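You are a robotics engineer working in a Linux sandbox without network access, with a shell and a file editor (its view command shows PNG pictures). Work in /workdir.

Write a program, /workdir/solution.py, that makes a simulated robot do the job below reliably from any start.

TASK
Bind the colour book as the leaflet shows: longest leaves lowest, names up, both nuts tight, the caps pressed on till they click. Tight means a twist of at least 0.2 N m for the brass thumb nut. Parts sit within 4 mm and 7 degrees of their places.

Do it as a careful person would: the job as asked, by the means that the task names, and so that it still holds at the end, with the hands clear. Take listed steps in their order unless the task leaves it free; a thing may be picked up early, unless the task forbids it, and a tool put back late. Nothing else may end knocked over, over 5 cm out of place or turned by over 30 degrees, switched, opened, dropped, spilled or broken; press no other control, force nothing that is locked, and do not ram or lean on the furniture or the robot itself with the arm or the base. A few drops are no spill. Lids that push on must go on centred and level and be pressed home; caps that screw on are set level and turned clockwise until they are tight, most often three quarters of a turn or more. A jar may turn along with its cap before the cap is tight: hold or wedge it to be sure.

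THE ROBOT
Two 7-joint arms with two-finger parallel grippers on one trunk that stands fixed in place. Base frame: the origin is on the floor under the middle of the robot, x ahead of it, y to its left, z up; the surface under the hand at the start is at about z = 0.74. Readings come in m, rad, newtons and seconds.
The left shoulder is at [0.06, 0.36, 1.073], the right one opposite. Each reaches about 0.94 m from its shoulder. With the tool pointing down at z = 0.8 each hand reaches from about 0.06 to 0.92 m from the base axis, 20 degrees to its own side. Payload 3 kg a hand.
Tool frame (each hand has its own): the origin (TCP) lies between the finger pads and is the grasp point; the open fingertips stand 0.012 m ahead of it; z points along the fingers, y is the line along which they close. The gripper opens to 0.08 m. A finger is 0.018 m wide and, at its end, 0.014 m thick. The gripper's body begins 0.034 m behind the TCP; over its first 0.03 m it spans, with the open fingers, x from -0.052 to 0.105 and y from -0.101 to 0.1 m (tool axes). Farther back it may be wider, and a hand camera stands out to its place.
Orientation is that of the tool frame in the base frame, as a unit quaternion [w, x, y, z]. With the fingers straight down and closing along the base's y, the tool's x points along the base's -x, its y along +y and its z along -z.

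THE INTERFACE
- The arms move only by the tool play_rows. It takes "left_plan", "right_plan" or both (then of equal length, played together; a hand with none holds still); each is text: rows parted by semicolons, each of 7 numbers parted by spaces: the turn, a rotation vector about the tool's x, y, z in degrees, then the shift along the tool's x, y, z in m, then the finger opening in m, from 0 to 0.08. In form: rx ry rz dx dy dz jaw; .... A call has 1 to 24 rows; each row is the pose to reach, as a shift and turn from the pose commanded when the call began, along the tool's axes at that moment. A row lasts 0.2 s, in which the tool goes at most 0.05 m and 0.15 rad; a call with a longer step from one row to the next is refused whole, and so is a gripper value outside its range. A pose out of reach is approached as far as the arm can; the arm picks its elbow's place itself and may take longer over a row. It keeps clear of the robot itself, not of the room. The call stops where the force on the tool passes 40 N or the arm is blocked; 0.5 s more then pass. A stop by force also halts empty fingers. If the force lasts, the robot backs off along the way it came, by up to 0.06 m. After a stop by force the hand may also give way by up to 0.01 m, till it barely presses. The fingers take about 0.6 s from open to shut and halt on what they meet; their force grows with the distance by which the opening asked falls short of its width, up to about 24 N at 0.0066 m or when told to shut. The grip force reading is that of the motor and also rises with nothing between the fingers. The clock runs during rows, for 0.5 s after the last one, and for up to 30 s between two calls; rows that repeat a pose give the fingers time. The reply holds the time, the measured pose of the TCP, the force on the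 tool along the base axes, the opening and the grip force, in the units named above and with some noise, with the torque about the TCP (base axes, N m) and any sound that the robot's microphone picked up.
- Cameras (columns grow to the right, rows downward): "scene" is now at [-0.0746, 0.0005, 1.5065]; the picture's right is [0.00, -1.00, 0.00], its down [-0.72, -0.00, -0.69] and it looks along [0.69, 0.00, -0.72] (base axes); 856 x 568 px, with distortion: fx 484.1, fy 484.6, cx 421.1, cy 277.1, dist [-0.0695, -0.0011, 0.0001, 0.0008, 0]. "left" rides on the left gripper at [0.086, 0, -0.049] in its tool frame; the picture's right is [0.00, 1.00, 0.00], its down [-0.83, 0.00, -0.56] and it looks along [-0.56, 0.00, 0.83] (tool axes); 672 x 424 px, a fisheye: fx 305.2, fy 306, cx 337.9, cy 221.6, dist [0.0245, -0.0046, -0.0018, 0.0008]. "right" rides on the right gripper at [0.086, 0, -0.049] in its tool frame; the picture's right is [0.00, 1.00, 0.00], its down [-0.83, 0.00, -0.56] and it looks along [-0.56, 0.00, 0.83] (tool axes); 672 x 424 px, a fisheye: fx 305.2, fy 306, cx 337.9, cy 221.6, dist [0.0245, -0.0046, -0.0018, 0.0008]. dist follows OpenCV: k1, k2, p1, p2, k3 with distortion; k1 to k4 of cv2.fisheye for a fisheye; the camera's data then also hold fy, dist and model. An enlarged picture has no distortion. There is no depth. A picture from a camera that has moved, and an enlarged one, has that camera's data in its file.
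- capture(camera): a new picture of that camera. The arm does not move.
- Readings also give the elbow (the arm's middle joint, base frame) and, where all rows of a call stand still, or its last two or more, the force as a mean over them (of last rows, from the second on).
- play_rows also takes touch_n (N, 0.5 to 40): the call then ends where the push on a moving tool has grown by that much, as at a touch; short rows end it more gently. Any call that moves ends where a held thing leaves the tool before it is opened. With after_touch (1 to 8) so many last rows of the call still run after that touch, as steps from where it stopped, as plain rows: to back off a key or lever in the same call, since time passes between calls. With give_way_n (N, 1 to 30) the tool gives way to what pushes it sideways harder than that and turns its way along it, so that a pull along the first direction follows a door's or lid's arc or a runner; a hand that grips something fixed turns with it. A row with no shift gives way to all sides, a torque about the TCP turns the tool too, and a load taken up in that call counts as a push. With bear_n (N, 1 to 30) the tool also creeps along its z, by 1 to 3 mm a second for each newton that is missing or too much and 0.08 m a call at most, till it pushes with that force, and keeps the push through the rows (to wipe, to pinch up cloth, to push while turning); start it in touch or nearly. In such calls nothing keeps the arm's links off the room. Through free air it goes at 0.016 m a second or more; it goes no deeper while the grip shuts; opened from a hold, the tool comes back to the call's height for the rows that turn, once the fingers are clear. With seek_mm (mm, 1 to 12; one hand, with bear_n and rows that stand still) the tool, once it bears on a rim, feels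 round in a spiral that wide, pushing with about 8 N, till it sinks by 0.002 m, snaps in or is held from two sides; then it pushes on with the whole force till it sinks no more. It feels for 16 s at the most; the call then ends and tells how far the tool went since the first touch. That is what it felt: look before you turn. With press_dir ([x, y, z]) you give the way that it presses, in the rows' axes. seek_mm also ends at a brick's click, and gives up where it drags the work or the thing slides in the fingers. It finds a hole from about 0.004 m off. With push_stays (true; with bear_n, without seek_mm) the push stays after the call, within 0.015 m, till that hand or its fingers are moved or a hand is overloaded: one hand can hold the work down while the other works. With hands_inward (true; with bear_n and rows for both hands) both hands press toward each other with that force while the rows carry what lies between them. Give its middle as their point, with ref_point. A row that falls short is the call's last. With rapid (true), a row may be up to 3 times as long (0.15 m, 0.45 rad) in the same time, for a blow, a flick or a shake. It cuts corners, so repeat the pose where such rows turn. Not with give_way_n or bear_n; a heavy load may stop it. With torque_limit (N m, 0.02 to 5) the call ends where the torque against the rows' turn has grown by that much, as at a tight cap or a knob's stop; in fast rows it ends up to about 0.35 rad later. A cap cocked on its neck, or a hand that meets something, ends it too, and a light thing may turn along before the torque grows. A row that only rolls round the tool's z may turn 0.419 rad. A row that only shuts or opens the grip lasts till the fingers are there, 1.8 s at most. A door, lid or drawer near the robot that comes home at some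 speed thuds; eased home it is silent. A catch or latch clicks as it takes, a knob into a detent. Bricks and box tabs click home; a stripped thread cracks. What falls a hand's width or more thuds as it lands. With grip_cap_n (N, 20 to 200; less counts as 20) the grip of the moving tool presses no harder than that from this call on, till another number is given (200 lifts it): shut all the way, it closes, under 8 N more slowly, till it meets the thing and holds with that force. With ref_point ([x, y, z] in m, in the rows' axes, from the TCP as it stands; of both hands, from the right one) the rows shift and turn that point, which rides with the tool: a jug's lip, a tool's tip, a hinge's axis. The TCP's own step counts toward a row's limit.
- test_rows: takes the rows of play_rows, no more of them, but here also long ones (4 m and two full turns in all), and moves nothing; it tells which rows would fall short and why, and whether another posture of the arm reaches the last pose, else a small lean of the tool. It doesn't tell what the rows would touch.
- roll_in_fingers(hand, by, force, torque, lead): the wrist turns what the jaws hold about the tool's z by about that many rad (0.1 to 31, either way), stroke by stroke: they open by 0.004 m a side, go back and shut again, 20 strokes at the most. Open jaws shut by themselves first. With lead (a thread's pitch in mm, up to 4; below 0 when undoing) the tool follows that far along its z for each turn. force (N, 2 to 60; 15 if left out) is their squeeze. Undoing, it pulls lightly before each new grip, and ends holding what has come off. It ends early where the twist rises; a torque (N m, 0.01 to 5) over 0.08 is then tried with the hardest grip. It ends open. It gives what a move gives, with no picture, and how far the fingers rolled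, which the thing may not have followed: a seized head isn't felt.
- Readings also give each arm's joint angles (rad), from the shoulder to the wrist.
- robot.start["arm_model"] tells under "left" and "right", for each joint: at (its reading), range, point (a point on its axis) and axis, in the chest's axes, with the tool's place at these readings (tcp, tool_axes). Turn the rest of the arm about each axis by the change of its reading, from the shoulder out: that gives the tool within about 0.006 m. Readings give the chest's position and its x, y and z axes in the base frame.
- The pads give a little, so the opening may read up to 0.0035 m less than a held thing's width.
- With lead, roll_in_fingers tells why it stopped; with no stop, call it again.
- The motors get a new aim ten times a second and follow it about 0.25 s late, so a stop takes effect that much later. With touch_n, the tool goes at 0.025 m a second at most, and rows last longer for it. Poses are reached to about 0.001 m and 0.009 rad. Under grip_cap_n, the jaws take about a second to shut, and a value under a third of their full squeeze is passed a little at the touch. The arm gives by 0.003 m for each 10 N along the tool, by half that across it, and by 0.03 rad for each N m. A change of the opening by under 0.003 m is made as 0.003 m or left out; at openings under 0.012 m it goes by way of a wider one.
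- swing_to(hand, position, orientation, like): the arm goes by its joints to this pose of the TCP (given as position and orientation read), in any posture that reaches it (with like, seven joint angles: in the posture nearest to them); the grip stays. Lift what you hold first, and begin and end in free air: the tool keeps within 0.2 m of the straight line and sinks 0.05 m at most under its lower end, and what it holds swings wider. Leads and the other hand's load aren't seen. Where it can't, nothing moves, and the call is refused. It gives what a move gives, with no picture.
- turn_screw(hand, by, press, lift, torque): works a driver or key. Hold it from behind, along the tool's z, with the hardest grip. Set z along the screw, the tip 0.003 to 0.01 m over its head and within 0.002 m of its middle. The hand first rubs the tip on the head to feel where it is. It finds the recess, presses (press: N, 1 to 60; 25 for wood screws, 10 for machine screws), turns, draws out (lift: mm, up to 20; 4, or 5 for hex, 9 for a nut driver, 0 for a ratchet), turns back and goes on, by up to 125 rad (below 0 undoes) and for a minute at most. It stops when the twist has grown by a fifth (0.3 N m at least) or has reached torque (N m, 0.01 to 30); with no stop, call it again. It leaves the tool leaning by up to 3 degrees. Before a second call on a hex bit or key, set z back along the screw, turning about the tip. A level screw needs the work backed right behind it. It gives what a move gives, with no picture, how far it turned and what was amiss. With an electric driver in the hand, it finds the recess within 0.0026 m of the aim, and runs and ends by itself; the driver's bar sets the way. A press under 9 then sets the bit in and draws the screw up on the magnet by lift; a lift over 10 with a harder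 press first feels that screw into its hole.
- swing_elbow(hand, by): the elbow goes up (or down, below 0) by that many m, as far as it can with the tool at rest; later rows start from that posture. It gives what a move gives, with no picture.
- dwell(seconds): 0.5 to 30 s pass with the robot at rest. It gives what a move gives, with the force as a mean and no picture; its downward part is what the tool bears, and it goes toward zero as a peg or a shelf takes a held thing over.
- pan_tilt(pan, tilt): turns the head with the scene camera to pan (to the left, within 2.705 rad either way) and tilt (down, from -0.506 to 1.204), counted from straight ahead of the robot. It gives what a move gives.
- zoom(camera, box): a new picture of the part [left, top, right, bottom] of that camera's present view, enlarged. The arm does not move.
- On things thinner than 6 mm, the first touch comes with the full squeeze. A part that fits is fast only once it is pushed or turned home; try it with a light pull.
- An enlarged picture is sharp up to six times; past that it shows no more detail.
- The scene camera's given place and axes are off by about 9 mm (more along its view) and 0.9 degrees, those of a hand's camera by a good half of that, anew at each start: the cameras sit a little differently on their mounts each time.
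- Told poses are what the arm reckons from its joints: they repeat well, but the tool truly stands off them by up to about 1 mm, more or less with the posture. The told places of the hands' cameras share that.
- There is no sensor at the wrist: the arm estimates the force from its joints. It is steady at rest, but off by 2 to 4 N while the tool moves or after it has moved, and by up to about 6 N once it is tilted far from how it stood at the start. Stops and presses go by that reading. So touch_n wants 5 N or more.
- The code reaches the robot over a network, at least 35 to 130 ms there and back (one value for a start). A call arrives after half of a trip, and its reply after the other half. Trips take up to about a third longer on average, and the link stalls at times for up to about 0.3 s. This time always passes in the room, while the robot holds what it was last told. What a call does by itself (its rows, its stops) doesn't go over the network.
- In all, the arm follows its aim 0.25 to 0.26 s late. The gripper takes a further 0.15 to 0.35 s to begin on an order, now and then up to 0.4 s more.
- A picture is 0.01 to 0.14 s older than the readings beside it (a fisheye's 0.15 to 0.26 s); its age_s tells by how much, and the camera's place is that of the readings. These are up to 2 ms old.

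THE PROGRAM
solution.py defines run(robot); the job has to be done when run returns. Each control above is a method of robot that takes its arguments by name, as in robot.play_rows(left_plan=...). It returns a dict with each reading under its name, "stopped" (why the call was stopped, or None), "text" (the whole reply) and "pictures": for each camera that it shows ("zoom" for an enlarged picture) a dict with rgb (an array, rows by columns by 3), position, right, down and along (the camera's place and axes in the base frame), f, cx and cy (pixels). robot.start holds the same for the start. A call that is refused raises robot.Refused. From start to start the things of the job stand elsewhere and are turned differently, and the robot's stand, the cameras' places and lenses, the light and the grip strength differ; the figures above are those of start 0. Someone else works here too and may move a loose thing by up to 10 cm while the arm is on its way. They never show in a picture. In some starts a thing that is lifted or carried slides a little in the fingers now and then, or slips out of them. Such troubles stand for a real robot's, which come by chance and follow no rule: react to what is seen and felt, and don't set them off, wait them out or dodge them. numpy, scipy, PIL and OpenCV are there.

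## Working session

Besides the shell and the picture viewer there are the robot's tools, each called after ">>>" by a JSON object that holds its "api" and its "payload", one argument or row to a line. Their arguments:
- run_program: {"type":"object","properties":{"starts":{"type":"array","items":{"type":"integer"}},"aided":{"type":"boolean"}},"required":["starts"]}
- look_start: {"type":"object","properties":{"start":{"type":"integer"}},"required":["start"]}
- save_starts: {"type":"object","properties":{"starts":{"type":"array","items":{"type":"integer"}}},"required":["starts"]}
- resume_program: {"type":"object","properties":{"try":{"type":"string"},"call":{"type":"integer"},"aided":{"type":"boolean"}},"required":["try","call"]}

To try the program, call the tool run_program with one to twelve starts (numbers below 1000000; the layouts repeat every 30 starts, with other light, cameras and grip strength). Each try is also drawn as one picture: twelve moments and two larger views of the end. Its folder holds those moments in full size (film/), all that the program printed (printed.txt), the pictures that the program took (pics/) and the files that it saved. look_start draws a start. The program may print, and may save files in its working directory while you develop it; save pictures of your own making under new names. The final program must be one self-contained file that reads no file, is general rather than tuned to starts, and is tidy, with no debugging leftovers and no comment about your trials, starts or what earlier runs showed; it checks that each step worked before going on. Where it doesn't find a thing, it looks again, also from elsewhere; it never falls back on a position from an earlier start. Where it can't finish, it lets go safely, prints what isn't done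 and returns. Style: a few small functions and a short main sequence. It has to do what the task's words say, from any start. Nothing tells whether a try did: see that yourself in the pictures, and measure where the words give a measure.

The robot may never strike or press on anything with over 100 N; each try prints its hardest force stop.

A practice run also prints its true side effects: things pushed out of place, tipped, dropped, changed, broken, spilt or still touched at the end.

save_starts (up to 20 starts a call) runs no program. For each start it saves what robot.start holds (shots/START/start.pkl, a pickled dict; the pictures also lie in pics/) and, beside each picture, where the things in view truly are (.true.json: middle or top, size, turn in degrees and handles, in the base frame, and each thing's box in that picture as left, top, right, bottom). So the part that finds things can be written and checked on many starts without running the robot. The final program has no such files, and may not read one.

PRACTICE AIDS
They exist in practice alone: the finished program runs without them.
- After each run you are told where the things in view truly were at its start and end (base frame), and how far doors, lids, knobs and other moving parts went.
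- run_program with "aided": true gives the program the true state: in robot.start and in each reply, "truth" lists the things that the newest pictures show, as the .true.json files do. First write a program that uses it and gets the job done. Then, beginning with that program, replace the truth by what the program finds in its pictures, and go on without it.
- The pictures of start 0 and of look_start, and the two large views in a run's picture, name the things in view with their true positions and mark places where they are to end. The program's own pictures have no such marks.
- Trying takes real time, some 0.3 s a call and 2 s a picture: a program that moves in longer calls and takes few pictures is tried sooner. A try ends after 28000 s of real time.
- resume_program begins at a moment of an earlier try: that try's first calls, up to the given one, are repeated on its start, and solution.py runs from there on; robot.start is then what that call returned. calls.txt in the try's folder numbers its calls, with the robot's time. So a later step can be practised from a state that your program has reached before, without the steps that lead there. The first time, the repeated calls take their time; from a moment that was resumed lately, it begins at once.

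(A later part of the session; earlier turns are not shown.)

```bash
cd /workdir; cat src/a_core.py src/b_plates.py
```

```text
"""Bind the colour book: stack the leaves on their posts, lay the bar, tighten the nuts, cap the posts.

Lengths are in metres and angles in degrees. A frame is a 4 x 4 matrix in the robot's base frame.
A hand's attitude is a yaw (where its camera side points) and a lean (camera side up when positive).
"""
import itertools
from collections import Counter
from contextlib import suppress
from dataclasses import dataclass

import cv2
import numpy as np
from scipy import ndimage
from scipy.optimize import least_squares
from scipy.spatial.transform import Rotation
import pickle, time  #DBG
LOG = open('log.txt', 'a')  #DBG
SHOTS = [0]  #DBG
np.set_printoptions(precision=4, suppress=True, linewidth=200)  #DBG
def log(*a): print(*a, file=LOG); LOG.flush()  #DBG

# Heights of the work place.
TABLE = 0.740
MAT = TABLE + 0.0085
LEAF_REST = MAT + 0.013
BOARD = MAT + 0.012
PLAIN_TIP = BOARD + 0.0545
THREAD_TIP = BOARD + 0.0565

# How far behind the posts the leaflet stands, and how far a leaf's head reaches beyond its first rest.
LEAFLET, FIRST_REST = 0.15, 0.0285

# Sizes of the parts.
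LENGTHS = (0.156, 0.141, 0.126, 0.111, 0.096, 0.081, 0.066)
LEAF_WIDTH, LEAF_THICK, LEAF_HEAD = 0.0454, 0.005, 0.014
BAR_LENGTH, BAR_WIDTH, BAR_THICK = 0.132, 0.024, 0.007
PITCH, HOLE_RADIUS, POST_RADIUS = 0.024, 0.0038, 0.003
BOARD_OUTLINE = ([-0.152, -0.075], [0.026, 0.075])
BAR_SEAT = BOARD + len(LENGTHS) * LEAF_THICK + BAR_THICK

UP = np.array([0.0, 0.0, 1.0])
FINGERS_DOWN = np.diag([1.0, -1.0, -1.0, 1.0])


class Trouble(Exception):
    """A step did not work out."""


# ---------------------------------------------------------------- geometry

def frame(position, yaw=0.0, pitch=0.0, roll=0.0):
    T = np.eye(4)
    T[:3, :3] = Rotation.from_euler("ZXY", [yaw, roll, pitch], degrees=True).as_matrix()
    T[:3, 3] = position
    return T


def nudged(T, step):
    """The frame turned about its origin by step[:3] (rad) and shifted by step[3:], in its own axes."""
    D = np.eye(4)
    D[:3, :3] = Rotation.from_rotvec(step[:3]).as_matrix()
    D[:3, 3] = step[3:6]
    return T @ D


def step_between(A, B):
    """The turn and shift, in A's axes, that make B of A."""
    D = np.linalg.inv(A) @ B
    return np.r_[Rotation.from_matrix(D[:3, :3]).as_rotvec(), D[:3, 3]]


def carry(T, points):
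    return np.asarray(points, float) @ T[:3, :3].T + T[:3, 3]


def heading(vector):
    return float(np.degrees(np.arctan2(vector[1], vector[0])))


def direction(yaw):
    return frame([0, 0, 0], yaw)[:3, 0]


def tilt_of(axis):
    return float(np.degrees(np.arccos(np.clip(axis[2], -1, 1))))


def wrap(angle, centre=0.0):
    return (angle - centre + 180) % 360 - 180 + centre


def unit(vectors):
    return vectors / (np.linalg.norm(vectors, axis=-1, keepdims=True) + 1e-9)


def spokes(count):
    a = np.linspace(0, 2 * np.pi, count, endpoint=False)
    return np.stack([np.cos(a), np.sin(a), np.zeros(count)], 1)


@dataclass
class Pose:
    """Where a hand is to be; roll is the slope of the line along which its fingers close."""
    position: np.ndarray
    yaw: float
    lean: float
    roll: float = 0.0

    @property
    def angles(self):
        return np.array([self.yaw, self.lean, self.roll])

    @property
    def matrix(self):
        return frame(self.position, self.yaw, -self.lean, self.roll) @ FINGERS_DOWN

    def shifted(self, step):
        return Pose(self.position + step, *self.angles)

    def at_height(self, z):
        return self.shifted((z - self.position[2]) * UP)

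    def towards(self, other, share):
        return Pose(self.position + share * (other.position - self.position),
                    *self.angles + share * (other.angles - self.angles))


def pose_putting(point, place, *angles):
    """The pose that brings a point of the tool frame to a place."""
    return Pose(place - carry(Pose(np.zeros(3), *angles).matrix, point), *angles)


# ---------------------------------------------------------------- pictures

def camera_frame(picture):
    T = np.eye(4)
    T[:3, :3] = Rotation.from_matrix(np.array([picture[k] for k in ("right", "down", "along")]).T).as_matrix()
    T[:3, 3] = picture["position"]
    return T


class View:
    """A picture and the camera that took it; `fix` corrects the camera's seat on its mount."""

    def __init__(self, picture, fix=np.zeros(6), tool=None, opening=0.0):
        self.picture, self.tool, self.opening = picture, tool, opening
        self.told = camera_frame(picture)
        self.T = nudged(self.told, fix)
        self.light = None

    def project(self, points, camera=None):
        T, lens = self.T if camera is None else camera, self.picture
        X = (np.asarray(points) - T[:3, 3]) @ T[:3, :3]
        xy = X[..., :2] / np.maximum(X[..., 2:], 1e-4)
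        if lens.get("model") == "fisheye":
            r = np.linalg.norm(xy, axis=-1, keepdims=True) + 1e-9
            angle = np.arctan(r)
            xy = xy / r * angle * np.polyval([*lens["dist"][::-1], 1], angle ** 2)
        return xy * [lens["f"], lens.get("fy", lens["f"])] + [lens["cx"], lens["cy"]]

    def sees(self, points, margin=3):
        uv, size = self.project(points), np.array(self.picture["rgb"].shape[1::-1])
        return np.all((uv > margin) & (uv < size - 1 - margin), axis=-1) & ~self.behind_fingers(points)

    def behind_fingers(self, points):
        """Whether the lines of sight to these points pass through the fingers or the hand."""
        if self.tool is None:
            return np.zeros(np.shape(points)[:-1], bool)
        eye, points = (carry(np.linalg.inv(self.tool), p) for p in (self.T[:3, 3], points))
        hidden = False
        for x in (-0.010, 0.0, 0.010):
            share = (x - eye[0]) / (points[..., 0] - eye[0] - 1e-9)
            hit = eye + share[..., None] * (points - eye)
            side = np.abs(hit[..., 1]) - self.opening / 2
            finger = (side > -0.0015) & (side < 0.016 + np.maximum(-hit[..., 2], 0)) & (hit[..., 2] < 0.0135)
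            hidden = hidden | ((share > 0) & (share < 1.1) & (finger | (hit[..., 2] < -0.03)))
        return hidden

    def colours(self, points):
        """Logarithmic colours at a sheet of points, so that differences are ratios of light."""
        if self.light is None:
            self.light = np.log(self.picture["rgb"].astype(np.float32) + 12)
        uv = np.clip(self.project(points), -9, 9999).astype(np.float32)
        return cv2.remap(self.light, uv[..., 0], uv[..., 1], cv2.INTER_LINEAR, borderMode=cv2.BORDER_REPLICATE)

    def from_above(self, z, reach, step):
        """The level plane at height z round the camera: its points and their colours."""
        ticks = np.arange(-reach, reach, step)
        x, y = np.meshgrid(self.T[0, 3] + ticks, self.T[1, 3] + ticks, indexing="ij")
        points = np.stack([x, y, np.full_like(x, z)], -1)
        return points, self.colours(points)

    def pixel_size(self, point):
        return np.linalg.norm(point - self.T[:3, 3]) / self.picture["f"]


# ---------------------------------------------------------------- finding flat parts and posts

LYING = (0.004, 0.004, 0.05, 0.002, 0.002, 0.001)
LOOSE = (0.1, 0.1, 0.1, 0.004, 0.004, 0.004)
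HELD = (0.01, 0.05, 0.02, 0.004, 0.002, 0.003)


def ring(centre, radius, count=32):
    """Edge points of a hole or post, with directions leading off the plain surface round it."""
    return np.hstack([centre + radius * spokes(count), -spokes(count)])


def straight(start, end, outward):
    count = int(np.linalg.norm(np.subtract(end, start)) / 0.002)
    return np.hstack([np.linspace(start, end, count + 4)[2:-2], np.tile(outward, (count, 1))])


def patch(T, low, high, step=0.0025):
    """Points that cover a rectangle in a frame's level plane."""
    x, y = np.meshgrid(*(np.linspace(a, b, int((b - a) / step) + 2) for a, b in zip(low[:2], high[:2])))
    return carry(T, np.stack([x, y, 0 * x], -1).reshape(-1, 3))


@dataclass(eq=False)
class Plate:
    """A leaf or the bar. Its frame lies in its top face amid its holes; a leaf reaches out along -x.

    Its rest is the frame that it had at first; its seat, once it is on its posts, its frame in the board's."""
    length: float
    T: np.ndarray
    redness: float = 0.0
    fit: float = 0.0
    name_up: bool = True
    rest: np.ndarray = None
    seat: np.ndarray = None

    @property
    def is_bar(self):
        return self.length == BAR_LENGTH

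    @property
    def name(self):
        return "the bar" if self.is_bar else f"a leaf of {self.length * 1000:.0f} mm"

    @property
    def thick(self):
        return BAR_THICK if self.is_bar else LEAF_THICK

    @property
    def width(self):
        return BAR_WIDTH if self.is_bar else LEAF_WIDTH

    @property
    def gape(self):
        """How wide the fingers open for it; there is little room between the bar and the board."""
        return self.width + (0.006 if self.is_bar else 0.014)

    @property
    def holes(self):
        places = (-2, -1, 1, 2) if self.is_bar else (-0.5, 0.5)
        return np.array([[0, PITCH * k, 0] for k in places])

    @property
    def corners(self):
        front, back, side = ((BAR_WIDTH / 2, -BAR_WIDTH / 2, BAR_LENGTH / 2) if self.is_bar
                             else (LEAF_HEAD, LEAF_HEAD - self.length, LEAF_WIDTH / 2))
        return np.array([[front, -side, 0], [front, side, 0], [back, side, 0], [back, -side, 0]])

    @property
    def middle(self):
        return carry(self.T, self.corners.mean(0))

    @property
    def top(self):
        """Points all over its top face."""
        return patch(self.T, self.corners[3], self.corners[1])

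    @property
    def lengthwise(self):
        return np.array([0.0, 1.0, 0.0] if self.is_bar else [1.0, 0.0, 0.0])

    def levelled(self, most):
        """The plate as a hand takes it that rolls by so many rad at most: less aslant, and as low as its lower side."""
        slope = np.arcsin(self.T[2, :3] @ np.cross(UP, self.lengthwise))
        excess = slope - np.clip(slope, -most, most)
        T = nudged(self.T, np.r_[-excess * self.lengthwise, -self.thick / 2 * UP])
        return Plate(self.length, T @ frame((self.thick - self.width * abs(np.sin(excess))) / 2 * UP))

    def lies_at(self, T, within):
        return np.abs(carry(self.T, self.corners) - carry(T, self.corners)).max() < within

    def edges(self, whole=False):
        """Its sides and holes; a leaf's far end, where the name is printed, is left out unless it is asked for."""
        c = self.corners
        sides = [straight(c[k], c[(k + 1) % 4], spokes(4)[k]) for k in range(4) if whole or self.is_bar or k != 2]
        ends = [sides[1][-10:], sides[3][:10]] if whole else []
        return sides + ends + [ring(hole, HOLE_RADIUS) for hole in self.holes]


def first_edges(view, points, directions, span):
    """Walk across each expected edge: how far off the first clear change of colour lies, and if there is one."""
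    pixel = view.pixel_size(points.mean(0))
    steps = np.arange(-span - 3 * pixel, span + 3 * pixel, pixel / 2)
    lines = points[:, None] + directions[:, None] * steps[None, :, None]
    along = np.cross(directions, points - view.T[:3, 3])
    along *= pixel / np.linalg.norm(along, axis=1)[:, None]
    colours = np.exp([view.colours(lines + k * along[:, None]) for k in (-2, -1, 0, 1, 2)]).mean(0)
    colours /= colours.mean(1, keepdims=True)
    slope = 2 * np.linalg.norm(ndimage.gaussian_filter1d(colours, 2.0, axis=1, order=1), axis=2)
    inner = slope[:, 1:-1]
    peaks = (inner >= slope[:, :-2]) & (inner > slope[:, 2:]) & (np.abs(steps[1:-1]) < span)
    peaks &= inner > np.maximum(0.3 * (inner * peaks).max(1, keepdims=True), 0.03)
    row, k = np.arange(len(points)), peaks.argmax(1) + 1
    before, top, after = slope[row, k - 1], slope[row, k], slope[row, k + 1]
    offsets = steps[k] + pixel / 4 * (before - after) / np.minimum(before - 2 * top + after, -1e-6)
    return offsets, peaks.any(1) & view.sees(points, 6)


def best_shift(view, edges, T, span, step, turn=0.0):
    """The frame shifted and turned in its own plane to where the picture has most contrast across these edges."""
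    ticks = np.arange(-span, span + step / 2, step)
    shifts = np.array([(x, y, 0) for x in ticks for y in ticks])
    turns = int(np.radians(turn) * np.abs(edges[:, :2]).max() / step / 2 + 0.5)
    best = (0.0, T)
    for turned in (T @ frame([0, 0, 0], yaw) for yaw in np.linspace(-turn, turn, 2 * turns + 1) * bool(turns)):
        inner, outer = (view.colours(carry(turned, shifts[:, None] + edges[:, :3] + k * step * edges[:, 3:]))
                        for k in (-1, 1))
        contrast = np.tanh(np.linalg.norm(inner - outer, axis=2) / 0.25).mean(1)
        if contrast.max() > best[0]:
            best = (contrast.max(), turned @ frame(shifts[contrast.argmax()]))
    log('contrast', round(best[0], 2))  #DBG
    return best[1]


def softened(misses, scale):
    """Misses for a least-squares fit in which the large ones count little."""
    return np.sign(misses) * scale * np.sqrt(np.log1p((misses / scale) ** 2))


def fit_edges(view, edges, T, freedom, spans=(0.003, 0.0015, 0.001), wall=0.0):
    """Move a frame till its edges lie on the picture's; `freedom` is the doubt in each turn (rad) and shift.

    Where the wall under an edge is in sight, the picture may have the edge anywhere on it.
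    Returns the frame and, for each edge point, whether the picture has an edge there."""
    start, x, freedom = T, np.zeros(6), np.asarray(freedom)
    pixel = view.pixel_size(T[:3, 3])
    grain = max(pixel, 0.0004)
    for span in spans:
        points, directions = carry(T, edges[:, :3]), edges[:, 3:] @ T[:3, :3].T
        offsets, found = first_edges(view, points, directions, max(span, 2.5 * pixel))
        seen = view.project(points + directions * offsets[:, None])
        run = view.project(points + 1e-4 * np.cross(T[:3, 2], directions)) - view.project(points)
        across = run[:, ::-1] * [-1, 1] / (np.linalg.norm(run, axis=1)[:, None] + 1e-9)
        walls = np.maximum(((view.project(points - wall * T[:3, 2]) - view.project(points)) * across).sum(1), 0)

        def misses(x):
            beyond = ((seen - view.project(carry(nudged(start, x * freedom), edges[:, :3]))) * across).sum(1)
            return (beyond - 0.9 * np.clip(beyond, 0, walls)) * pixel / grain

        scale, weight = max(0.7, span / grain / 8), np.sqrt(100 / len(edges))
        x = least_squares(lambda x: np.r_[weight * softened(misses(x)[found], scale), x], x, max_nfev=30).x
        T = nudged(start, x * freedom)
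    return T, found & (np.abs(misses(x)) < 1.5)


def spots(view, z, reach, inner, outer):
    """Round spots in a level plane: its points, and each one's colour less that of twelve points round it."""
    points, colours = view.from_above(z, reach, 0.001)
    middle, smooth = cv2.GaussianBlur(colours, (0, 0), inner * 1000 / 2), cv2.GaussianBlur(colours, (0, 0), 0.6)
    offsets = np.round(spokes(12)[:, :2] * outer * 1000).astype(int)
    return points, np.array([middle - np.roll(smooth, k, (0, 1)) for k in offsets])


def summits(points, strength, least):
    tops = (strength == ndimage.maximum_filter(strength, 9)) & (strength > least)
    return points[tops][np.argsort(-strength[tops])]


def find_holes(view, z, reach=0.3):
    points, contrast = spots(view, z, reach, 0.003, 0.006)
    strength = np.linalg.norm(contrast.mean(0), axis=2) - 2 * np.linalg.norm(contrast.std(0), axis=2)
    return summits(points, strength * view.sees(points), 0.12)[:120]


def hole_pairs(view, z=LEAF_REST, slack=0.003):
    """Frames amid two holes that are a pitch apart, with y along the pair."""
    return [frame((a + b) / 2, heading(b - a) + 90) for a, b in itertools.combinations(find_holes(view, z), 2)
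            if abs(np.linalg.norm(a - b) - PITCH) < slack]


def fit_plate(view, plate, freedom, spans=(0.003, 0.0015, 0.001), doubt=0.0, whole=False):
    """The plate where the picture shows it, or None if one of its sides or holes in view is not there."""
    pieces = [piece[view.sees(carry(plate.T, piece[:, :3]), 8)] for piece in plate.edges(whole)]
    pieces = [piece for piece in pieces if len(piece) > 5]
    if len(pieces) < (8 if whole else 5):
        return None
    T, good = fit_edges(view, np.vstack(pieces), plate.T, freedom, spans, plate.thick)
    shares = [part.mean() for part in np.split(good, np.cumsum([len(piece) for piece in pieces])[:-1])]
    plate.shares = np.round(shares, 2)  #DBG
    if min(shares) < 0.5 - doubt or np.mean(shares) < 0.8 - doubt:
        return None
    return Plate(plate.length, T, plate.redness, np.mean(shares))


def redness_of(view, leaf):
    """Red against green in a leaf, less that of the ground beside it, which takes the camera's cast out."""
    x = np.linspace(LEAF_HEAD - leaf.length + 0.025, -0.008, 15)[:, None]
    colours = view.colours(carry(leaf.T, np.stack(np.broadcast_arrays(x, [-0.01, 0.01, -0.036, 0.036], 0.0), -1)))
    redness = colours[..., 0] - colours[..., 1]
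    return float(np.median(redness[:, :2]) - np.median(redness[:, 2:]))


def leaf_length(view, leaf):
    """Which length a leaf has, by how far its sides stand out; None if its end is not in sight."""
    reach = np.arange(0.005, LENGTHS[0] + 0.02, 0.001)
    across = np.array([-0.020, 0.020, -0.029, 0.029])
    strips = carry(leaf.T, np.stack(np.broadcast_arrays(LEAF_HEAD - reach[:, None], across, 0.0), -1))
    colours = ndimage.gaussian_filter1d(view.colours(strips), 1.0, axis=0)
    contrast = np.linalg.norm(colours[:, :2] - colours[:, 2:], axis=2).mean(1)
    faint = ndimage.binary_opening(contrast < 0.45 * np.median(contrast[:55]), np.ones(6))
    end = 50 + faint[50:].argmax()
    length = min(LENGTHS, key=lambda length: abs(length - reach[end]))
    leaf.reach = reach[end]  #DBG
    return length if view.sees(strips[20:end + 6]).all() and abs(length - reach[end]) < 0.006 else None


def find_plates(view):
    """The leaves and the bar that lie on their rests in plain sight."""
    found = []
    for pair, turn in itertools.product(hole_pairs(view), (0, 180)):
        T = pair @ frame([0, 0, 0], turn)
        leaf = fit_plate(view, Plate(LENGTHS[-1], T), LYING)
        if leaf:
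            leaf.length = leaf_length(view, leaf)
            plate = leaf.length and Plate(leaf.length, leaf.T, redness_of(view, leaf), leaf.fit)
        else:
            T = T @ frame([0, 1.5 * PITCH, 0.002]) @ frame([0, 0, 0], 180 * (T[0, 0] < 0))
            plate = fit_plate(view, Plate(BAR_LENGTH, T), LYING)
        if plate and all(np.linalg.norm(plate.T[:3, 3] - other.T[:3, 3]) > 0.006 for other in found):
            found.append(plate)
    return found


def fit_askew(view, plate):
    """The whole plate in any slope that keeps it about where it is in the picture, found by chance steps; or None."""
    edges = np.vstack([piece[::len(piece) // 12 + 1] for piece in plate.edges(whole=True)])
    sight, chance = unit(plate.T[:3, 3] - view.T[:3, 3]), np.random.default_rng(0)
    turns, places = Rotation.from_matrix([plate.T[:3, :3]]), plate.T[None, :3, 3]
    for step, spread, kept in ((3, 1, 30), (2.5, 0.3, 20), (2, 0.15, 10), (1.5, 0.08, 5), (1, 0.04, 3), (1, 0.02, 1)):
        picks, noise = np.arange(1500) % len(places), spread * chance.normal(size=(1500, 7))
        noise[:len(places)] = 0
        turns = turns[picks] * Rotation.from_rotvec(noise[:, :3] * [0.4, 0.2, 0.04])
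        places = places[picks] + 0.002 * noise[:, 3:6] + 0.015 * noise[:, 6:] * sight
        inner, outer = (view.colours((edges[:, :3] + k * step * edges[:, 3:]) @ turns.inv().as_matrix() + places[:, None])
                        for k in (-0.001, 0.001))
        odd = inner - np.median(inner, axis=1, keepdims=True)
        plain = np.exp(-np.linalg.norm(odd - 0.7 * odd.mean(2, keepdims=True), axis=2) / 0.25)
        best = np.argsort(-(np.tanh(np.linalg.norm(inner - outer, axis=2) / 0.2) * plain).mean(1))[:kept]
        turns, places = turns[best], places[best]
    T = nudged(frame(places[0]), np.r_[turns[0].as_rotvec(), 0, 0, 0])
    return fit_plate(view, Plate(plate.length, T), LOOSE, (0.002, 0.001, 0.001), doubt=0.05, whole=True)


def shows_name(view, leaf):
    """Whether there is print near a leaf's far end."""
    end = LEAF_HEAD - leaf.length
    x, y = np.meshgrid(np.linspace(end + 0.004, end + 0.012, 12), np.linspace(-0.012, 0.012, 40))
    shade = view.colours(carry(leaf.T, np.stack([x, y, 0 * x], -1))).mean(2)
    leaf.print = np.abs(shade - cv2.GaussianBlur(shade, (0, 0), 4)).mean()  #DBG
    return np.abs(shade - cv2.GaussianBlur(shade, (0, 0), 4)).mean() > 0.05


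POSTS = np.array([[0, PITCH * k, tip - BOARD] for k, tip in
                  ((2, THREAD_TIP), (1, PLAIN_TIP), (-1, PLAIN_TIP), (-2, THREAD_TIP))])


def find_board(view):
    """How well four bright tips stand in a row, and the board's frame: in its top face, x away from the robot."""
    points, contrast = spots(view, PLAIN_TIP, 0.25, 0.003, 0.007)
    bright = np.sort(contrast[..., 2], axis=0)[3] * view.sees(points)
    bright = ndimage.maximum_filter(bright, 5)
    best = (0.0, None)
    for yaw in range(-40, 41, 2):
        offsets = np.round(carry(frame([0, 0, 0], yaw), POSTS)[:, :2] * 1000).astype(int)
        each = np.array([np.roll(bright, -k, (0, 1)) for k in offsets])
        score = (2 * each.min(0) + each.mean(0)) / 3
        if score.max() > best[0]:
            best = (score.max(), frame([*points.reshape(-1, 3)[score.argmax(), :2], BOARD], yaw))
    log('board', best[0])  #DBG
    return best


def fit_board(view, board, posts=POSTS, doubt=0.008):
    """The board's frame from a close picture of some of its posts' tips, or None if they are not there."""
    about = frame(posts.mean(0))
    edges = np.vstack([ring(post - drop * UP, radius, 24) for post in posts - about[:3, 3]
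                       for drop, radius in ((0.0013, POST_RADIUS), (0, POST_RADIUS - 0.00115))])
    edges = edges[view.sees(carry(board @ about, edges[:, :3]), 12)]
    if len(edges) < 40 * min(len(posts), 2):
        return None
    several = len(posts) > 1
    T = best_shift(view, edges, board @ about, doubt, 0.0003, 600 * doubt * several)
    freedom = [1e-6, 1e-6, 0.02, 0.002, 0.002, 0.001] if several else [1e-6, 1e-6, 1e-6, 0.002, 0.002, 1e-6]
    T, good = fit_edges(view, edges, T, freedom, (0.0007, 0.0005, 0.0005))
    log('fit_board', (T @ np.linalg.inv(about))[:3, 3], round(heading(T[:, 0]), 2), len(edges), good.mean().round(2))  #DBG
    return T @ np.linalg.inv(about) if good.mean() > 0.84 - 0.06 * len(posts) else None
```

```bash
cd /workdir; cat src/c_arm.py src/d_survey.py
```

```text
# ---------------------------------------------------------------- the arms

LONGEST_STRETCH = 0.712


def pad_corner(lean):
    """The finger pads' lowest corner in the tool frame; for an upright hand, the middle of their lower edge."""
    return np.array([-0.009 * np.clip(lean / 8, -1, 1), 0, 0.013])


def hand_boxes(jaw):
    """The half of the hand at y > 0 as boxes in the tool frame: housing, two cameras, finger, finger tip and wrist."""
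    w = jaw / 2
    return np.array([[(-0.024, 0, -0.1), (0.024, 0.101, -0.034)],
                     [(-0.052, 0, -0.08), (-0.02, 0.016, -0.04)],
                     [(0.06, 0, -0.07), (0.102, 0.016, -0.039)],
                     [(-0.01, w + 0.006, -0.034), (0.01, w + 0.026, -0.014)],
                     [(-0.009, w, -0.014), (0.009, w + 0.014, 0.012)],
                     [(-0.05, 0, -0.25), (0.05, 0.05, -0.1)]])


def beside_hand(pose, points):
    """Points in the tool frame, mirrored to the half at y > 0."""
    points = carry(np.linalg.inv(pose.matrix), points)[:, None]
    points[..., 1] = np.abs(points[..., 1])
    return points


def clearance(pose, jaw, points):
    """How near the hand comes to any of these points."""
    points, (low, high) = beside_hand(pose, points), hand_boxes(jaw).transpose(1, 0, 2)
    return np.linalg.norm(np.maximum(np.maximum(low - points, points - high), 0), axis=2).min()


def intrusion(pose, shut, gape, points):
    """How far short of a pose these points would stop the hand on its way in, at any opening between these two."""
    points, low, high = beside_hand(pose, points), hand_boxes(shut)[:, 0], hand_boxes(gape)[:, 1]
    ahead = ((points > low - 0.0015) & (points < high + 0.0015))[..., :2].all(2)
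    return np.max(ahead * (high[:, 2] - points[..., 2]), initial=0)


def post_lines(board, posts=POSTS):
    return carry(board, np.vstack([np.linspace(post * [1, 1, 0], post, 24) for post in posts]))


def leg(start, end, speed=1.0):
    """Poses for the rows from one pose to another, starting and ending softly."""
    turn = np.linalg.norm(end.angles - start.angles)
    count = int(max(np.linalg.norm(end.position - start.position) / 0.044, turn / 7.6) / speed) + 1
    shares = np.cumsum([0.5] + [1.0] * (count - 1) + [0.4, 0.1])
    return [start.towards(end, share) for share in shares / shares[-1]]


class Arm:
    def __init__(self, robot, side):
        self.robot, self.side = robot, side
        self.outward = 1 if side == "left" else -1
        self.shoulder = np.array([0.06, 0.36 * self.outward, 1.073])
        self.pose, self.jaw, self.held = Pose(None, 140.0 * self.outward, 0.0), 0.08, 0.0
        self.source, self.sounds = None, ""
        self.read(robot.start)
        self.aim = self.T
        self.mount = np.linalg.inv(self.T) @ camera_frame(robot.start["pictures"][side])
        self.lens = robot.start["pictures"][side]
        self.fix = np.zeros(6)
        self.board = None
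        self.partner = None

    def call(self, control, **arguments):
        try:
            reply = getattr(self.robot, control)(**arguments)
        except self.robot.Refused as refusal:
            raise Trouble(f"the robot refuses {control}: {refusal}") from None
        self.sounds += str(reply.get("heard", ""))
        return reply

    def read(self, reply):
        w, *xyz = reply[self.side + "_orientation"]
        self.T = np.eye(4)
        self.T[:3, :3] = Rotation.from_quat([*xyz, w]).as_matrix()
        self.T[:3, 3] = reply[self.side + "_position"]
        self.pose = self.pose_of(self.T)
        self.width = reply[self.side + "_width"]
        self.force = np.array(reply[self.side + "_force"])
        self.moment = np.array(reply[self.side + "_moment"])
        self.joints = reply[self.side + "_joint angles"]
        self.stopped = reply["stopped"]
        self.reply = reply  #DBG

    def pose_of(self, T):
        yaw, roll, pitch = Rotation.from_matrix((T @ FINGERS_DOWN)[:3, :3]).as_euler("ZXY", degrees=True)
        return Pose(T[:3, 3].copy(), wrap(yaw, self.pose.yaw), -pitch, roll)

    @property
    def asked(self):
        return self.pose_of(self.aim)

    def plan(self, rows):
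        """The text for rows given as (pose, opening)."""
        steps = [(step_between(self.aim, pose.matrix), jaw) for pose, jaw in rows]
        return {self.side + "_plan": "; ".join(
            " ".join(f"{v:.5f}" for v in (*np.degrees(step[:3]), *step[3:], jaw)) for step, jaw in steps)}

    def can_reach(self, *poses):
        return "would fall short" not in self.call("test_rows", **self.plan([(pose, self.jaw) for pose in poses]))["text"]

    def play(self, rows, **options):
        self.jaw = rows[-1][1]
        reply = self.call("play_rows", **self.plan(rows), **options)
        self.read(reply)
        self.partner.read(reply)
        if self.stopped:
            self.partner.aim = self.partner.T
        if "out of reach" in reply["text"] and self.off(rows[-1][0]) > 0.002:
            self.stopped = self.stopped or "out of reach"
        self.aim = self.T if self.stopped else rows[-1][0].matrix
        if "out of reach" in reply["text"]: log('   SHORT', [l for l in reply['text'].split('\n') if 'out of reach' in l])  #DBG
        r = self.reply; log('   ', self.side[0], len(rows), 'err', ((self.pose.position - rows[-1][0].position) * 1e3).round(1), round(self.pose.yaw - rows[-1][0].yaw, 1), round(self.pose.lean - rows[-1][0].lean, 1), 'at', self.pose.position, round(self.pose.yaw), round(self.pose.lean), round(self.pose.roll, 1), 'f', self.force, 'w', self.width, r[self.side + '_gripper_force'], 'j', np.round(r[self.side + '_joint angles'], 1), r['clock'], options or '', (self.stopped or '')[:70], {k: v for k, v in r.items() if k[:4] not in ('left', 'righ', 'ches', 'head', 'text', 'cloc', 'stop', 'pict', 'trut')} or '')  #DBG
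        if self.held and self.width < self.held - 0.005:
            self.held = 0.0
            raise Trouble("a part slipped out of the fingers")

    def go(self, target, jaw=None, speed=1.0, **options):
        """Move in a straight line; tells whether the hand got there without being stopped."""
        jaw = self.jaw if jaw is None else jaw
        for pieces in range(len(leg(self.asked, target, speed)) // 21 + 1, 0, -1):
            poses = leg(self.asked, self.asked.towards(target, 1 / pieces), speed)
            self.play([(pose, jaw) for pose in poses + poses[-1:]][:24], **options)
            if self.stopped:
                return False
        return True

    def off(self, target):
        """How far the fingers' surroundings are from where a pose would have them."""
        turn = np.radians(np.linalg.norm(self.pose.angles - target.angles))
        return np.linalg.norm(self.pose.position - target.position) + 0.04 * turn

    def recheck(self, share):
        """In free air: take up a share of the difference between where the hand is and where it was sent."""
        self.aim = nudged(self.aim, step_between(self.aim, self.T) * share)

    def reach(self, target, jaw=None, within=0.004):
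        """Move through free air, and correct till the hand is there."""
        for _ in range(3):
            self.go(target, jaw)
            there = self.off(target) < within
            self.recheck(0.3 if there else 1.0)
            if there:
                return
            if self.off(target) > 0.008 or np.linalg.norm(self.force) > 12:
                break
        if self.off(target) > max(within, 0.005):
            raise Trouble(f"the {self.side} hand does not get to {target.position.round(3)}")

    def cross(self, target, jaw=None, within=0.004):
        """Move at height, drawing the arm in on the way where the straight line is out of reach."""
        limit = max(LONGEST_STRETCH, self.stretch(self.asked), self.stretch(target)) + 0.001
        inward = (self.shoulder - target.position) * [1, 1, 0]
        for pull in np.arange(0, 0.3, 0.02):
            via = self.asked.towards(target, 0.5).shifted(pull * inward)
            if max(map(self.stretch, leg(self.asked, via) + leg(via, target))) < limit:
                break
        if pull:
            self.go(via, jaw)
        self.reach(target, jaw, within)

    def travel(self, target, jaw=None, within=0.004, height=0.87):
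        """Rise, cross over and come down."""
        if abs(self.joints[2]) > 1.5:
            self.park()
        height = max(height, target.position[2])
        if self.pose.position[2] < height - 0.02:
            self.reach(self.pose.at_height(height))
        if target.position[2] < height - 0.02:
            self.cross(target.at_height(height), jaw)
        self.cross(target, jaw, within)

    def skim(self, poses, obstacles, gap):
        """Carry a thing low through these poses, unless the hand would come too near to obstacles or overreach."""
        way = [pose for ends in zip(poses, poses[1:]) for pose in leg(*ends, 0.2)]
        log('skim', min(clearance(pose, self.width, obstacles) for pose in way).round(4), max(map(self.stretch, way)).round(4))  #DBG
        if all(clearance(pose, self.width, obstacles) > gap and self.stretch(pose) < LONGEST_STRETCH + 0.002 for pose in way):
            for pose in poses:
                if not self.go(pose):
                    return
                self.recheck(0.3)

    def fingers(self, jaw):
        self.held = 0.0
        self.play([(self.asked, jaw)] * 2)

    def grip(self, least, most):
        """Shut the fingers; tells whether they hold a thing of about the expected size."""
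        self.fingers(0.0)
        if least < self.width < most:
            self.held, self.source = self.width, self.pose
        return bool(self.held)

    def let_go(self):
        """Put back what the hand holds where it was taken from, and stand aside."""
        self.recheck(1.0)
        if self.held:
            self.travel(self.source.shifted(0.02 * UP))
            self.go(self.source.shifted(0.0005 * UP), speed=0.1, touch_n=7)
        if 0.003 < self.width and self.jaw < 0.07 and self.pose.position[2] < 0.85:
            self.fingers(self.width + 0.007)
        self.park()

    def park(self):
        """Stand aside, and unwind the shoulder if the elbow has wandered round it."""
        rest = Pose(np.array([0.62, 0.46 * self.outward, 0.98]), 40.0 * self.outward, 10.0)
        if self.off(rest) > 0.02:
            self.reach(self.pose.at_height(max(self.pose.position[2], 0.93)), within=0.015)
            self.go(rest)
        if abs(self.joints[2]) > 0.4:
            x, y, z, w = Rotation.from_matrix(rest.matrix[:3, :3]).as_quat()
            self.read(self.call("swing_to", hand=self.side, position=rest.position.tolist(), orientation=[w, x, y, z],
                                like=[0.15, 0.2, 0.0, 2.1, 0.0, 0.8, -2.2]))
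            log('   swing', self.pose.position, self.pose.angles, self.joints, self.reply['clock'], self.stopped)  #DBG
        self.aim = self.T

    def take_turn(self):
        self.partner.park()

    def look(self, points=None):
        """A new picture, enlarged round the points if some are given."""
        if points is None:
            picture = self.call("capture", camera=self.side)["pictures"][self.side]
        else:
            uv = View(self.lens).project(points, nudged(self.T @ self.mount, self.fix))
            size = np.array(self.lens["rgb"].shape[1::-1])
            half = np.clip(np.ptp(uv, axis=0).max() / 2 + 8, 50, 160)
            middle = np.clip((uv.min(0) + uv.max(0)) / 2, half, size - 1 - half)
            box = [int(v) for v in (*(middle - half), *(middle + half))]
            picture = self.call("zoom", camera=self.side, box=box)["pictures"]["zoom"]
        SHOTS[0] += 1; log('  shot', SHOTS[0]); pickle.dump(dict(picture={k: v for k, v in picture.items() if k != 'rgb'}, jpg=cv2.imencode('.png', picture['rgb'])[1], fix=self.fix, tool=self.T, opening=self.width), open('shot%03d.pkl' % SHOTS[0], 'wb'))  #DBG
        return View(picture, self.fix, self.T, self.width)

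    @property
    def eye(self):
        return nudged(self.T @ self.mount, self.fix)[:3, 3]

    def note_board(self, board):
        self.board = self.partner.board = board

    def within_reach(self, pose):
        """The pose, drawn towards the shoulder as far as need be."""
        while self.stretch(pose) > LONGEST_STRETCH:
            pose = pose.shifted((self.shoulder - pose.position) * [0.01, 0.01, 0])
        return pose

    def bearing(self, place):
        return heading(np.asarray(place) - self.shoulder)

    def can_turn_to(self, pose):
        return -15 < (pose.yaw - self.bearing(pose.position)) * self.outward < 275

    def looking_at(self, place, distance, yaw=0.0, lean=28.0):
        """The pose with a place in the middle of the camera's picture."""
        return pose_putting(carry(nudged(self.mount, self.fix), [0, 0, distance]), np.asarray(place), yaw, lean)

    def stretch(self, pose):
        """How far the wrist is from the shoulder at best; the arm's straight length is 0.719 m."""
        axis = pose.matrix[:3, 2]
        line = pose.position - 0.207 * axis - self.shoulder
        along = line @ axis
        return np.hypot(along, np.linalg.norm(line - along * axis) - 0.088)


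# ---------------------------------------------------------------- getting to know the place

def hole_pixels(view, hole):
    """Where the middle of a hole lies in a picture, or None."""
    sight = hole - view.T[:3, 3]
    if tilt_of(-sight / np.linalg.norm(sight)) > 48 or not view.sees(hole + 0.008 * spokes(6)).all():
        return None
    T, good = fit_edges(view, ring(np.zeros(3), HOLE_RADIUS), frame(hole), [1e-6] * 3 + [0.003] * 3, (0.002, 0.001))
    middle = view.project(T[:3, 3])
    return middle if good.mean() > 0.75 else None


def camera_fix(views, pairs):
    """The camera's true seat on its mount, from pairs of holes seen in several views; also the pixels' misfit."""
    ends = np.array([[0, -PITCH / 2, 0], [0, PITCH / 2, 0]])
    holes = np.vstack([carry(T, ends) for T in pairs])
    sightings = []
    for view in views:
        for seen, (k, pair) in itertools.product(hole_pairs(view), enumerate(pairs)):
            agreement = seen[:3, 1] @ pair[:3, 1]
            if np.linalg.norm(seen[:3, 3] - pair[:3, 3]) < 0.04 and abs(agreement) > 0.99:
                middles = [hole_pixels(view, hole) for hole in carry(seen, ends * np.sign(agreement))]
                if all(middle is not None for middle in middles):
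                    sightings += [(view, 2 * k + end, middle) for end, middle in enumerate(middles)]
    if len(sightings) < 30:
        return None, np.inf
    groups = [(view, [k for v, k, _ in sightings if v is view], np.array([p for v, _, p in sightings if v is view]))
              for view in views]

    def misses(x):
        places = holes + np.c_[x[7:].reshape(-1, 2), np.full(len(holes), x[6])]
        return np.concatenate([(view.project(places[ks], nudged(view.told, x[:6])) - pixels).ravel()
                               for view, ks, pixels in groups if ks])

    x = least_squares(lambda x: np.r_[misses(x), x[6] / 0.0003, x[7:] / 0.05], np.zeros(7 + 2 * len(holes)),
                      loss="soft_l1", f_scale=0.7, x_scale=0.001).x
    log('calib', len(sightings), np.degrees(x[:3]), x[3:7] * 1e3, np.median(np.abs(misses(x))))  #DBG
    return x[:6], np.median(np.abs(misses(x)))


def leaf_heads(view):
    """Hole pairs that have a leaf's head round them."""
    return [T for T in hole_pairs(view) if any(
        fit_plate(view, Plate(LENGTHS[-1], T @ frame([0, 0, 0], turn)), LOOSE) for turn in (0, 180))]


def calibrate(arm):
    """Look at the leaves' holes from several sides to learn how the hand's camera really sits."""
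    for x, y in ((0.74, 0.22), (0.70, 0.12), (0.78, 0.32), (0.62, 0.25)):
        arm.travel(arm.looking_at([x, y * arm.outward, LEAF_REST], 0.25))
        pairs = leaf_heads(arm.look())
        pairs = sorted(pairs, key=lambda T: abs(T[1, 3] - y * arm.outward))[:8]
        if len(pairs) < 3:
            continue
        middle = np.mean([T[:3, 3] for T in pairs], axis=0) * [1, 1, 0] + [-0.02, 0, LEAF_REST]
        middle[0] = min(middle[0], 0.76)
        views = []
        for dx, dy, yaw, lean in ((0, 0.06, 0, 25), (0.04, -0.06, 0, 28), (-0.06, 0, 0, 20), (0, 0, 0, 2),
                                  (0, 0, 60, 10), (-0.02, 0, 120, 10), (-0.02, 0, 80, 32)):
            arm.travel(arm.looking_at(middle + [dx, dy * arm.outward, 0], 0.185, yaw * arm.outward, lean))
            views.append(arm.look())
        fix, misfit = camera_fix(views, pairs)
        if misfit < 0.35:
            arm.fix = fix
            return
    raise Trouble(f"the {arm.side} camera finds no leaves to calibrate on")


def spot_board(arm):
    """Look for the posts from one place after another; gives the board's frame by the clearest sight of them."""
    best = (0.3, None)
    for x, y in ((0.76, 0.0), (0.76, 0.12), (0.76, -0.12), (0.68, 0.05), (0.68, -0.05)):
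        arm.travel(arm.looking_at([x, y, PLAIN_TIP], 0.2, 0, 30))
        best = max(best, find_board(arm.look()), key=lambda found: found[0])
        if best[0] > 0.5:
            break
    if best[1] is None:
        raise Trouble("the board's posts are not to be seen")
    return best[1]


def locate_board(arm, posts=POSTS):
    """Measure the tips of some posts from close by with this arm's own camera."""
    arm.take_turn()
    for attempt, (distance, lean) in enumerate(((0.105, 28), (0.12, 36), (0.11, 22), (0.105, 28))):
        guess = spot_board(arm) if arm.board is None or attempt > 1 else arm.board
        tips = carry(guess, POSTS)
        arm.travel(arm.looking_at(tips.mean(0), distance, heading(guess[:, 0]), lean), jaw=max(arm.jaw, 0.03))
        board = fit_board(arm.look(tips * 1.25 - tips.mean(0) * 0.25), guess, posts, 0.024 if attempt else 0.008)
        if board is not None:
            arm.note_board(board)
            return
    raise Trouble("the board's posts are not to be made out")


def survey(arm, places):
    """The plates that lie about as seen from over these places; where sightings differ, the closest and best counts."""
    found = []
    for x, y in places:
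        arm.travel(arm.looking_at([x, y, LEAF_REST], 0.25), jaw=0.08)
        view = arm.look()
        found += [(np.linalg.norm(plate.middle - view.T[:3, 3]), plate) for plate in find_plates(view)]
    found.sort(key=lambda item: item[0] - 2 * item[1].fit)
    plates = distinct([plate for distance, plate in found if distance < 0.35])
    log('survey', arm.side, *['\n   %d %s %.1f %.2f' % (p.length * 1e3 + .5, p.T[:3, 3], heading(p.T[:, 0]), p.redness) for p in plates])  #DBG
    return plates


def distinct(plates):
    kept = []
    for plate in plates:
        if all(np.linalg.norm(plate.middle - other.middle) > 0.02 for other in kept):
            kept.append(plate)
    return kept


def sight_plate(bench, plate, spot, distance, guess):
    """Look down on a spot; gives the best match for a plate there that is none of the others, or None."""
    arm = bench.nearest(spot)[0]
    arm.take_turn()
    arm.travel(arm.within_reach(arm.looking_at(spot, distance, lean=22.0)), jaw=0.08)
    view, others = arm.look(), bench.others(plate)
    guesses = [pair @ frame([0, 0, 0], turn) @ frame([0, 1.5 * PITCH * plate.is_bar, 0])
               for pair in hole_pairs(view, LEAF_REST + 0.01, 0.005) + hole_pairs(view, PLAIN_TIP) for turn in (0, 180)]
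    guesses += [guess] + [other.T @ frame([0, 0, plate.thick]) for other in others if other.seat is not None][-2:]
    found = [fit_askew(view, Plate(plate.length, T)) for T in guesses if np.linalg.norm(T[:3, 3] - spot) < 0.18]
    log('sight', spot, *[(seen.fit.round(2), seen.T[:3, 3], Rotation.from_matrix(seen.T[:3, :3]).as_euler("ZYX", degrees=True).round(1)) for seen in found if seen])  #DBG
    found = [seen for seen in found if seen and seen.fit > 0.88 and not any(
        other.length == seen.length and np.linalg.norm(other.middle - seen.middle) < 0.012 for other in others)]
    seen = max(found, key=lambda seen: seen.fit, default=None)
    if seen and seen.is_bar:
        seen.T = seen.T @ frame([0, 0, 0], 180 * (seen.T[0, 0] < 0))
    elif seen:
        seen.redness, seen.name_up = redness_of(view, seen), shows_name(view, seen)
    return seen


def seek_plate(bench, plate, near):
    """Look for a plate near a place and then all over the tray, where it may lie on anything; two views must agree."""
    spots = [carry(bench.board, [x, y, 0]) for x in (-0.15, -0.03) for y in np.linspace(-0.36, 0.36, 7)]
    for spot in [near] + sorted(spots, key=lambda spot: np.linalg.norm(spot - near)):
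        first = sight_plate(bench, plate, spot, 0.23, plate.T)
        second = first and sight_plate(bench, plate, first.middle, 0.175, first.T)
        if second and second.lies_at(first.T, 0.012):
            log('sought', plate.name, second.T[:3, 3], Rotation.from_matrix(second.T[:3, :3]).as_euler("ZYX", degrees=True).round(1), second.name_up, getattr(second, 'print', 0))  #DBG
            return second
    raise Trouble(f"{plate.name} is not to be found")


def take_stock(bench):
    """Get to know the cameras and the board, and find the leaves and the bar."""
    bench.plates, lengths = [], Counter([*LENGTHS, *LENGTHS, BAR_LENGTH])
    for back, sides in ((0.10, (0.15, 0.29)), (0.17, (0.05, 0.22, 0.38))):
        for arm in bench.arms:
            arm.take_turn()
            if not arm.fix.any():
                calibrate(arm)
            if arm.board is None:
                locate_board(arm)
            x, y = arm.board[:2, 3]
            bench.plates = distinct(survey(arm, [(x - back, y + arm.outward * side) for side in sides]) + bench.plates)
        found = Counter(plate.length for plate in bench.plates)
        if found == lengths:
            break
    bench.plates = [plate for plate in bench.plates if found[plate.length] <= lengths[plate.length]]
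    for length in (lengths - Counter(plate.length for plate in bench.plates)).elements():
        bench.plates.append(seek_plate(bench, Plate(length, bench.board), bench.board[:3, 3]))
    for plate in bench.plates:
        plate.rest = plate.T
```

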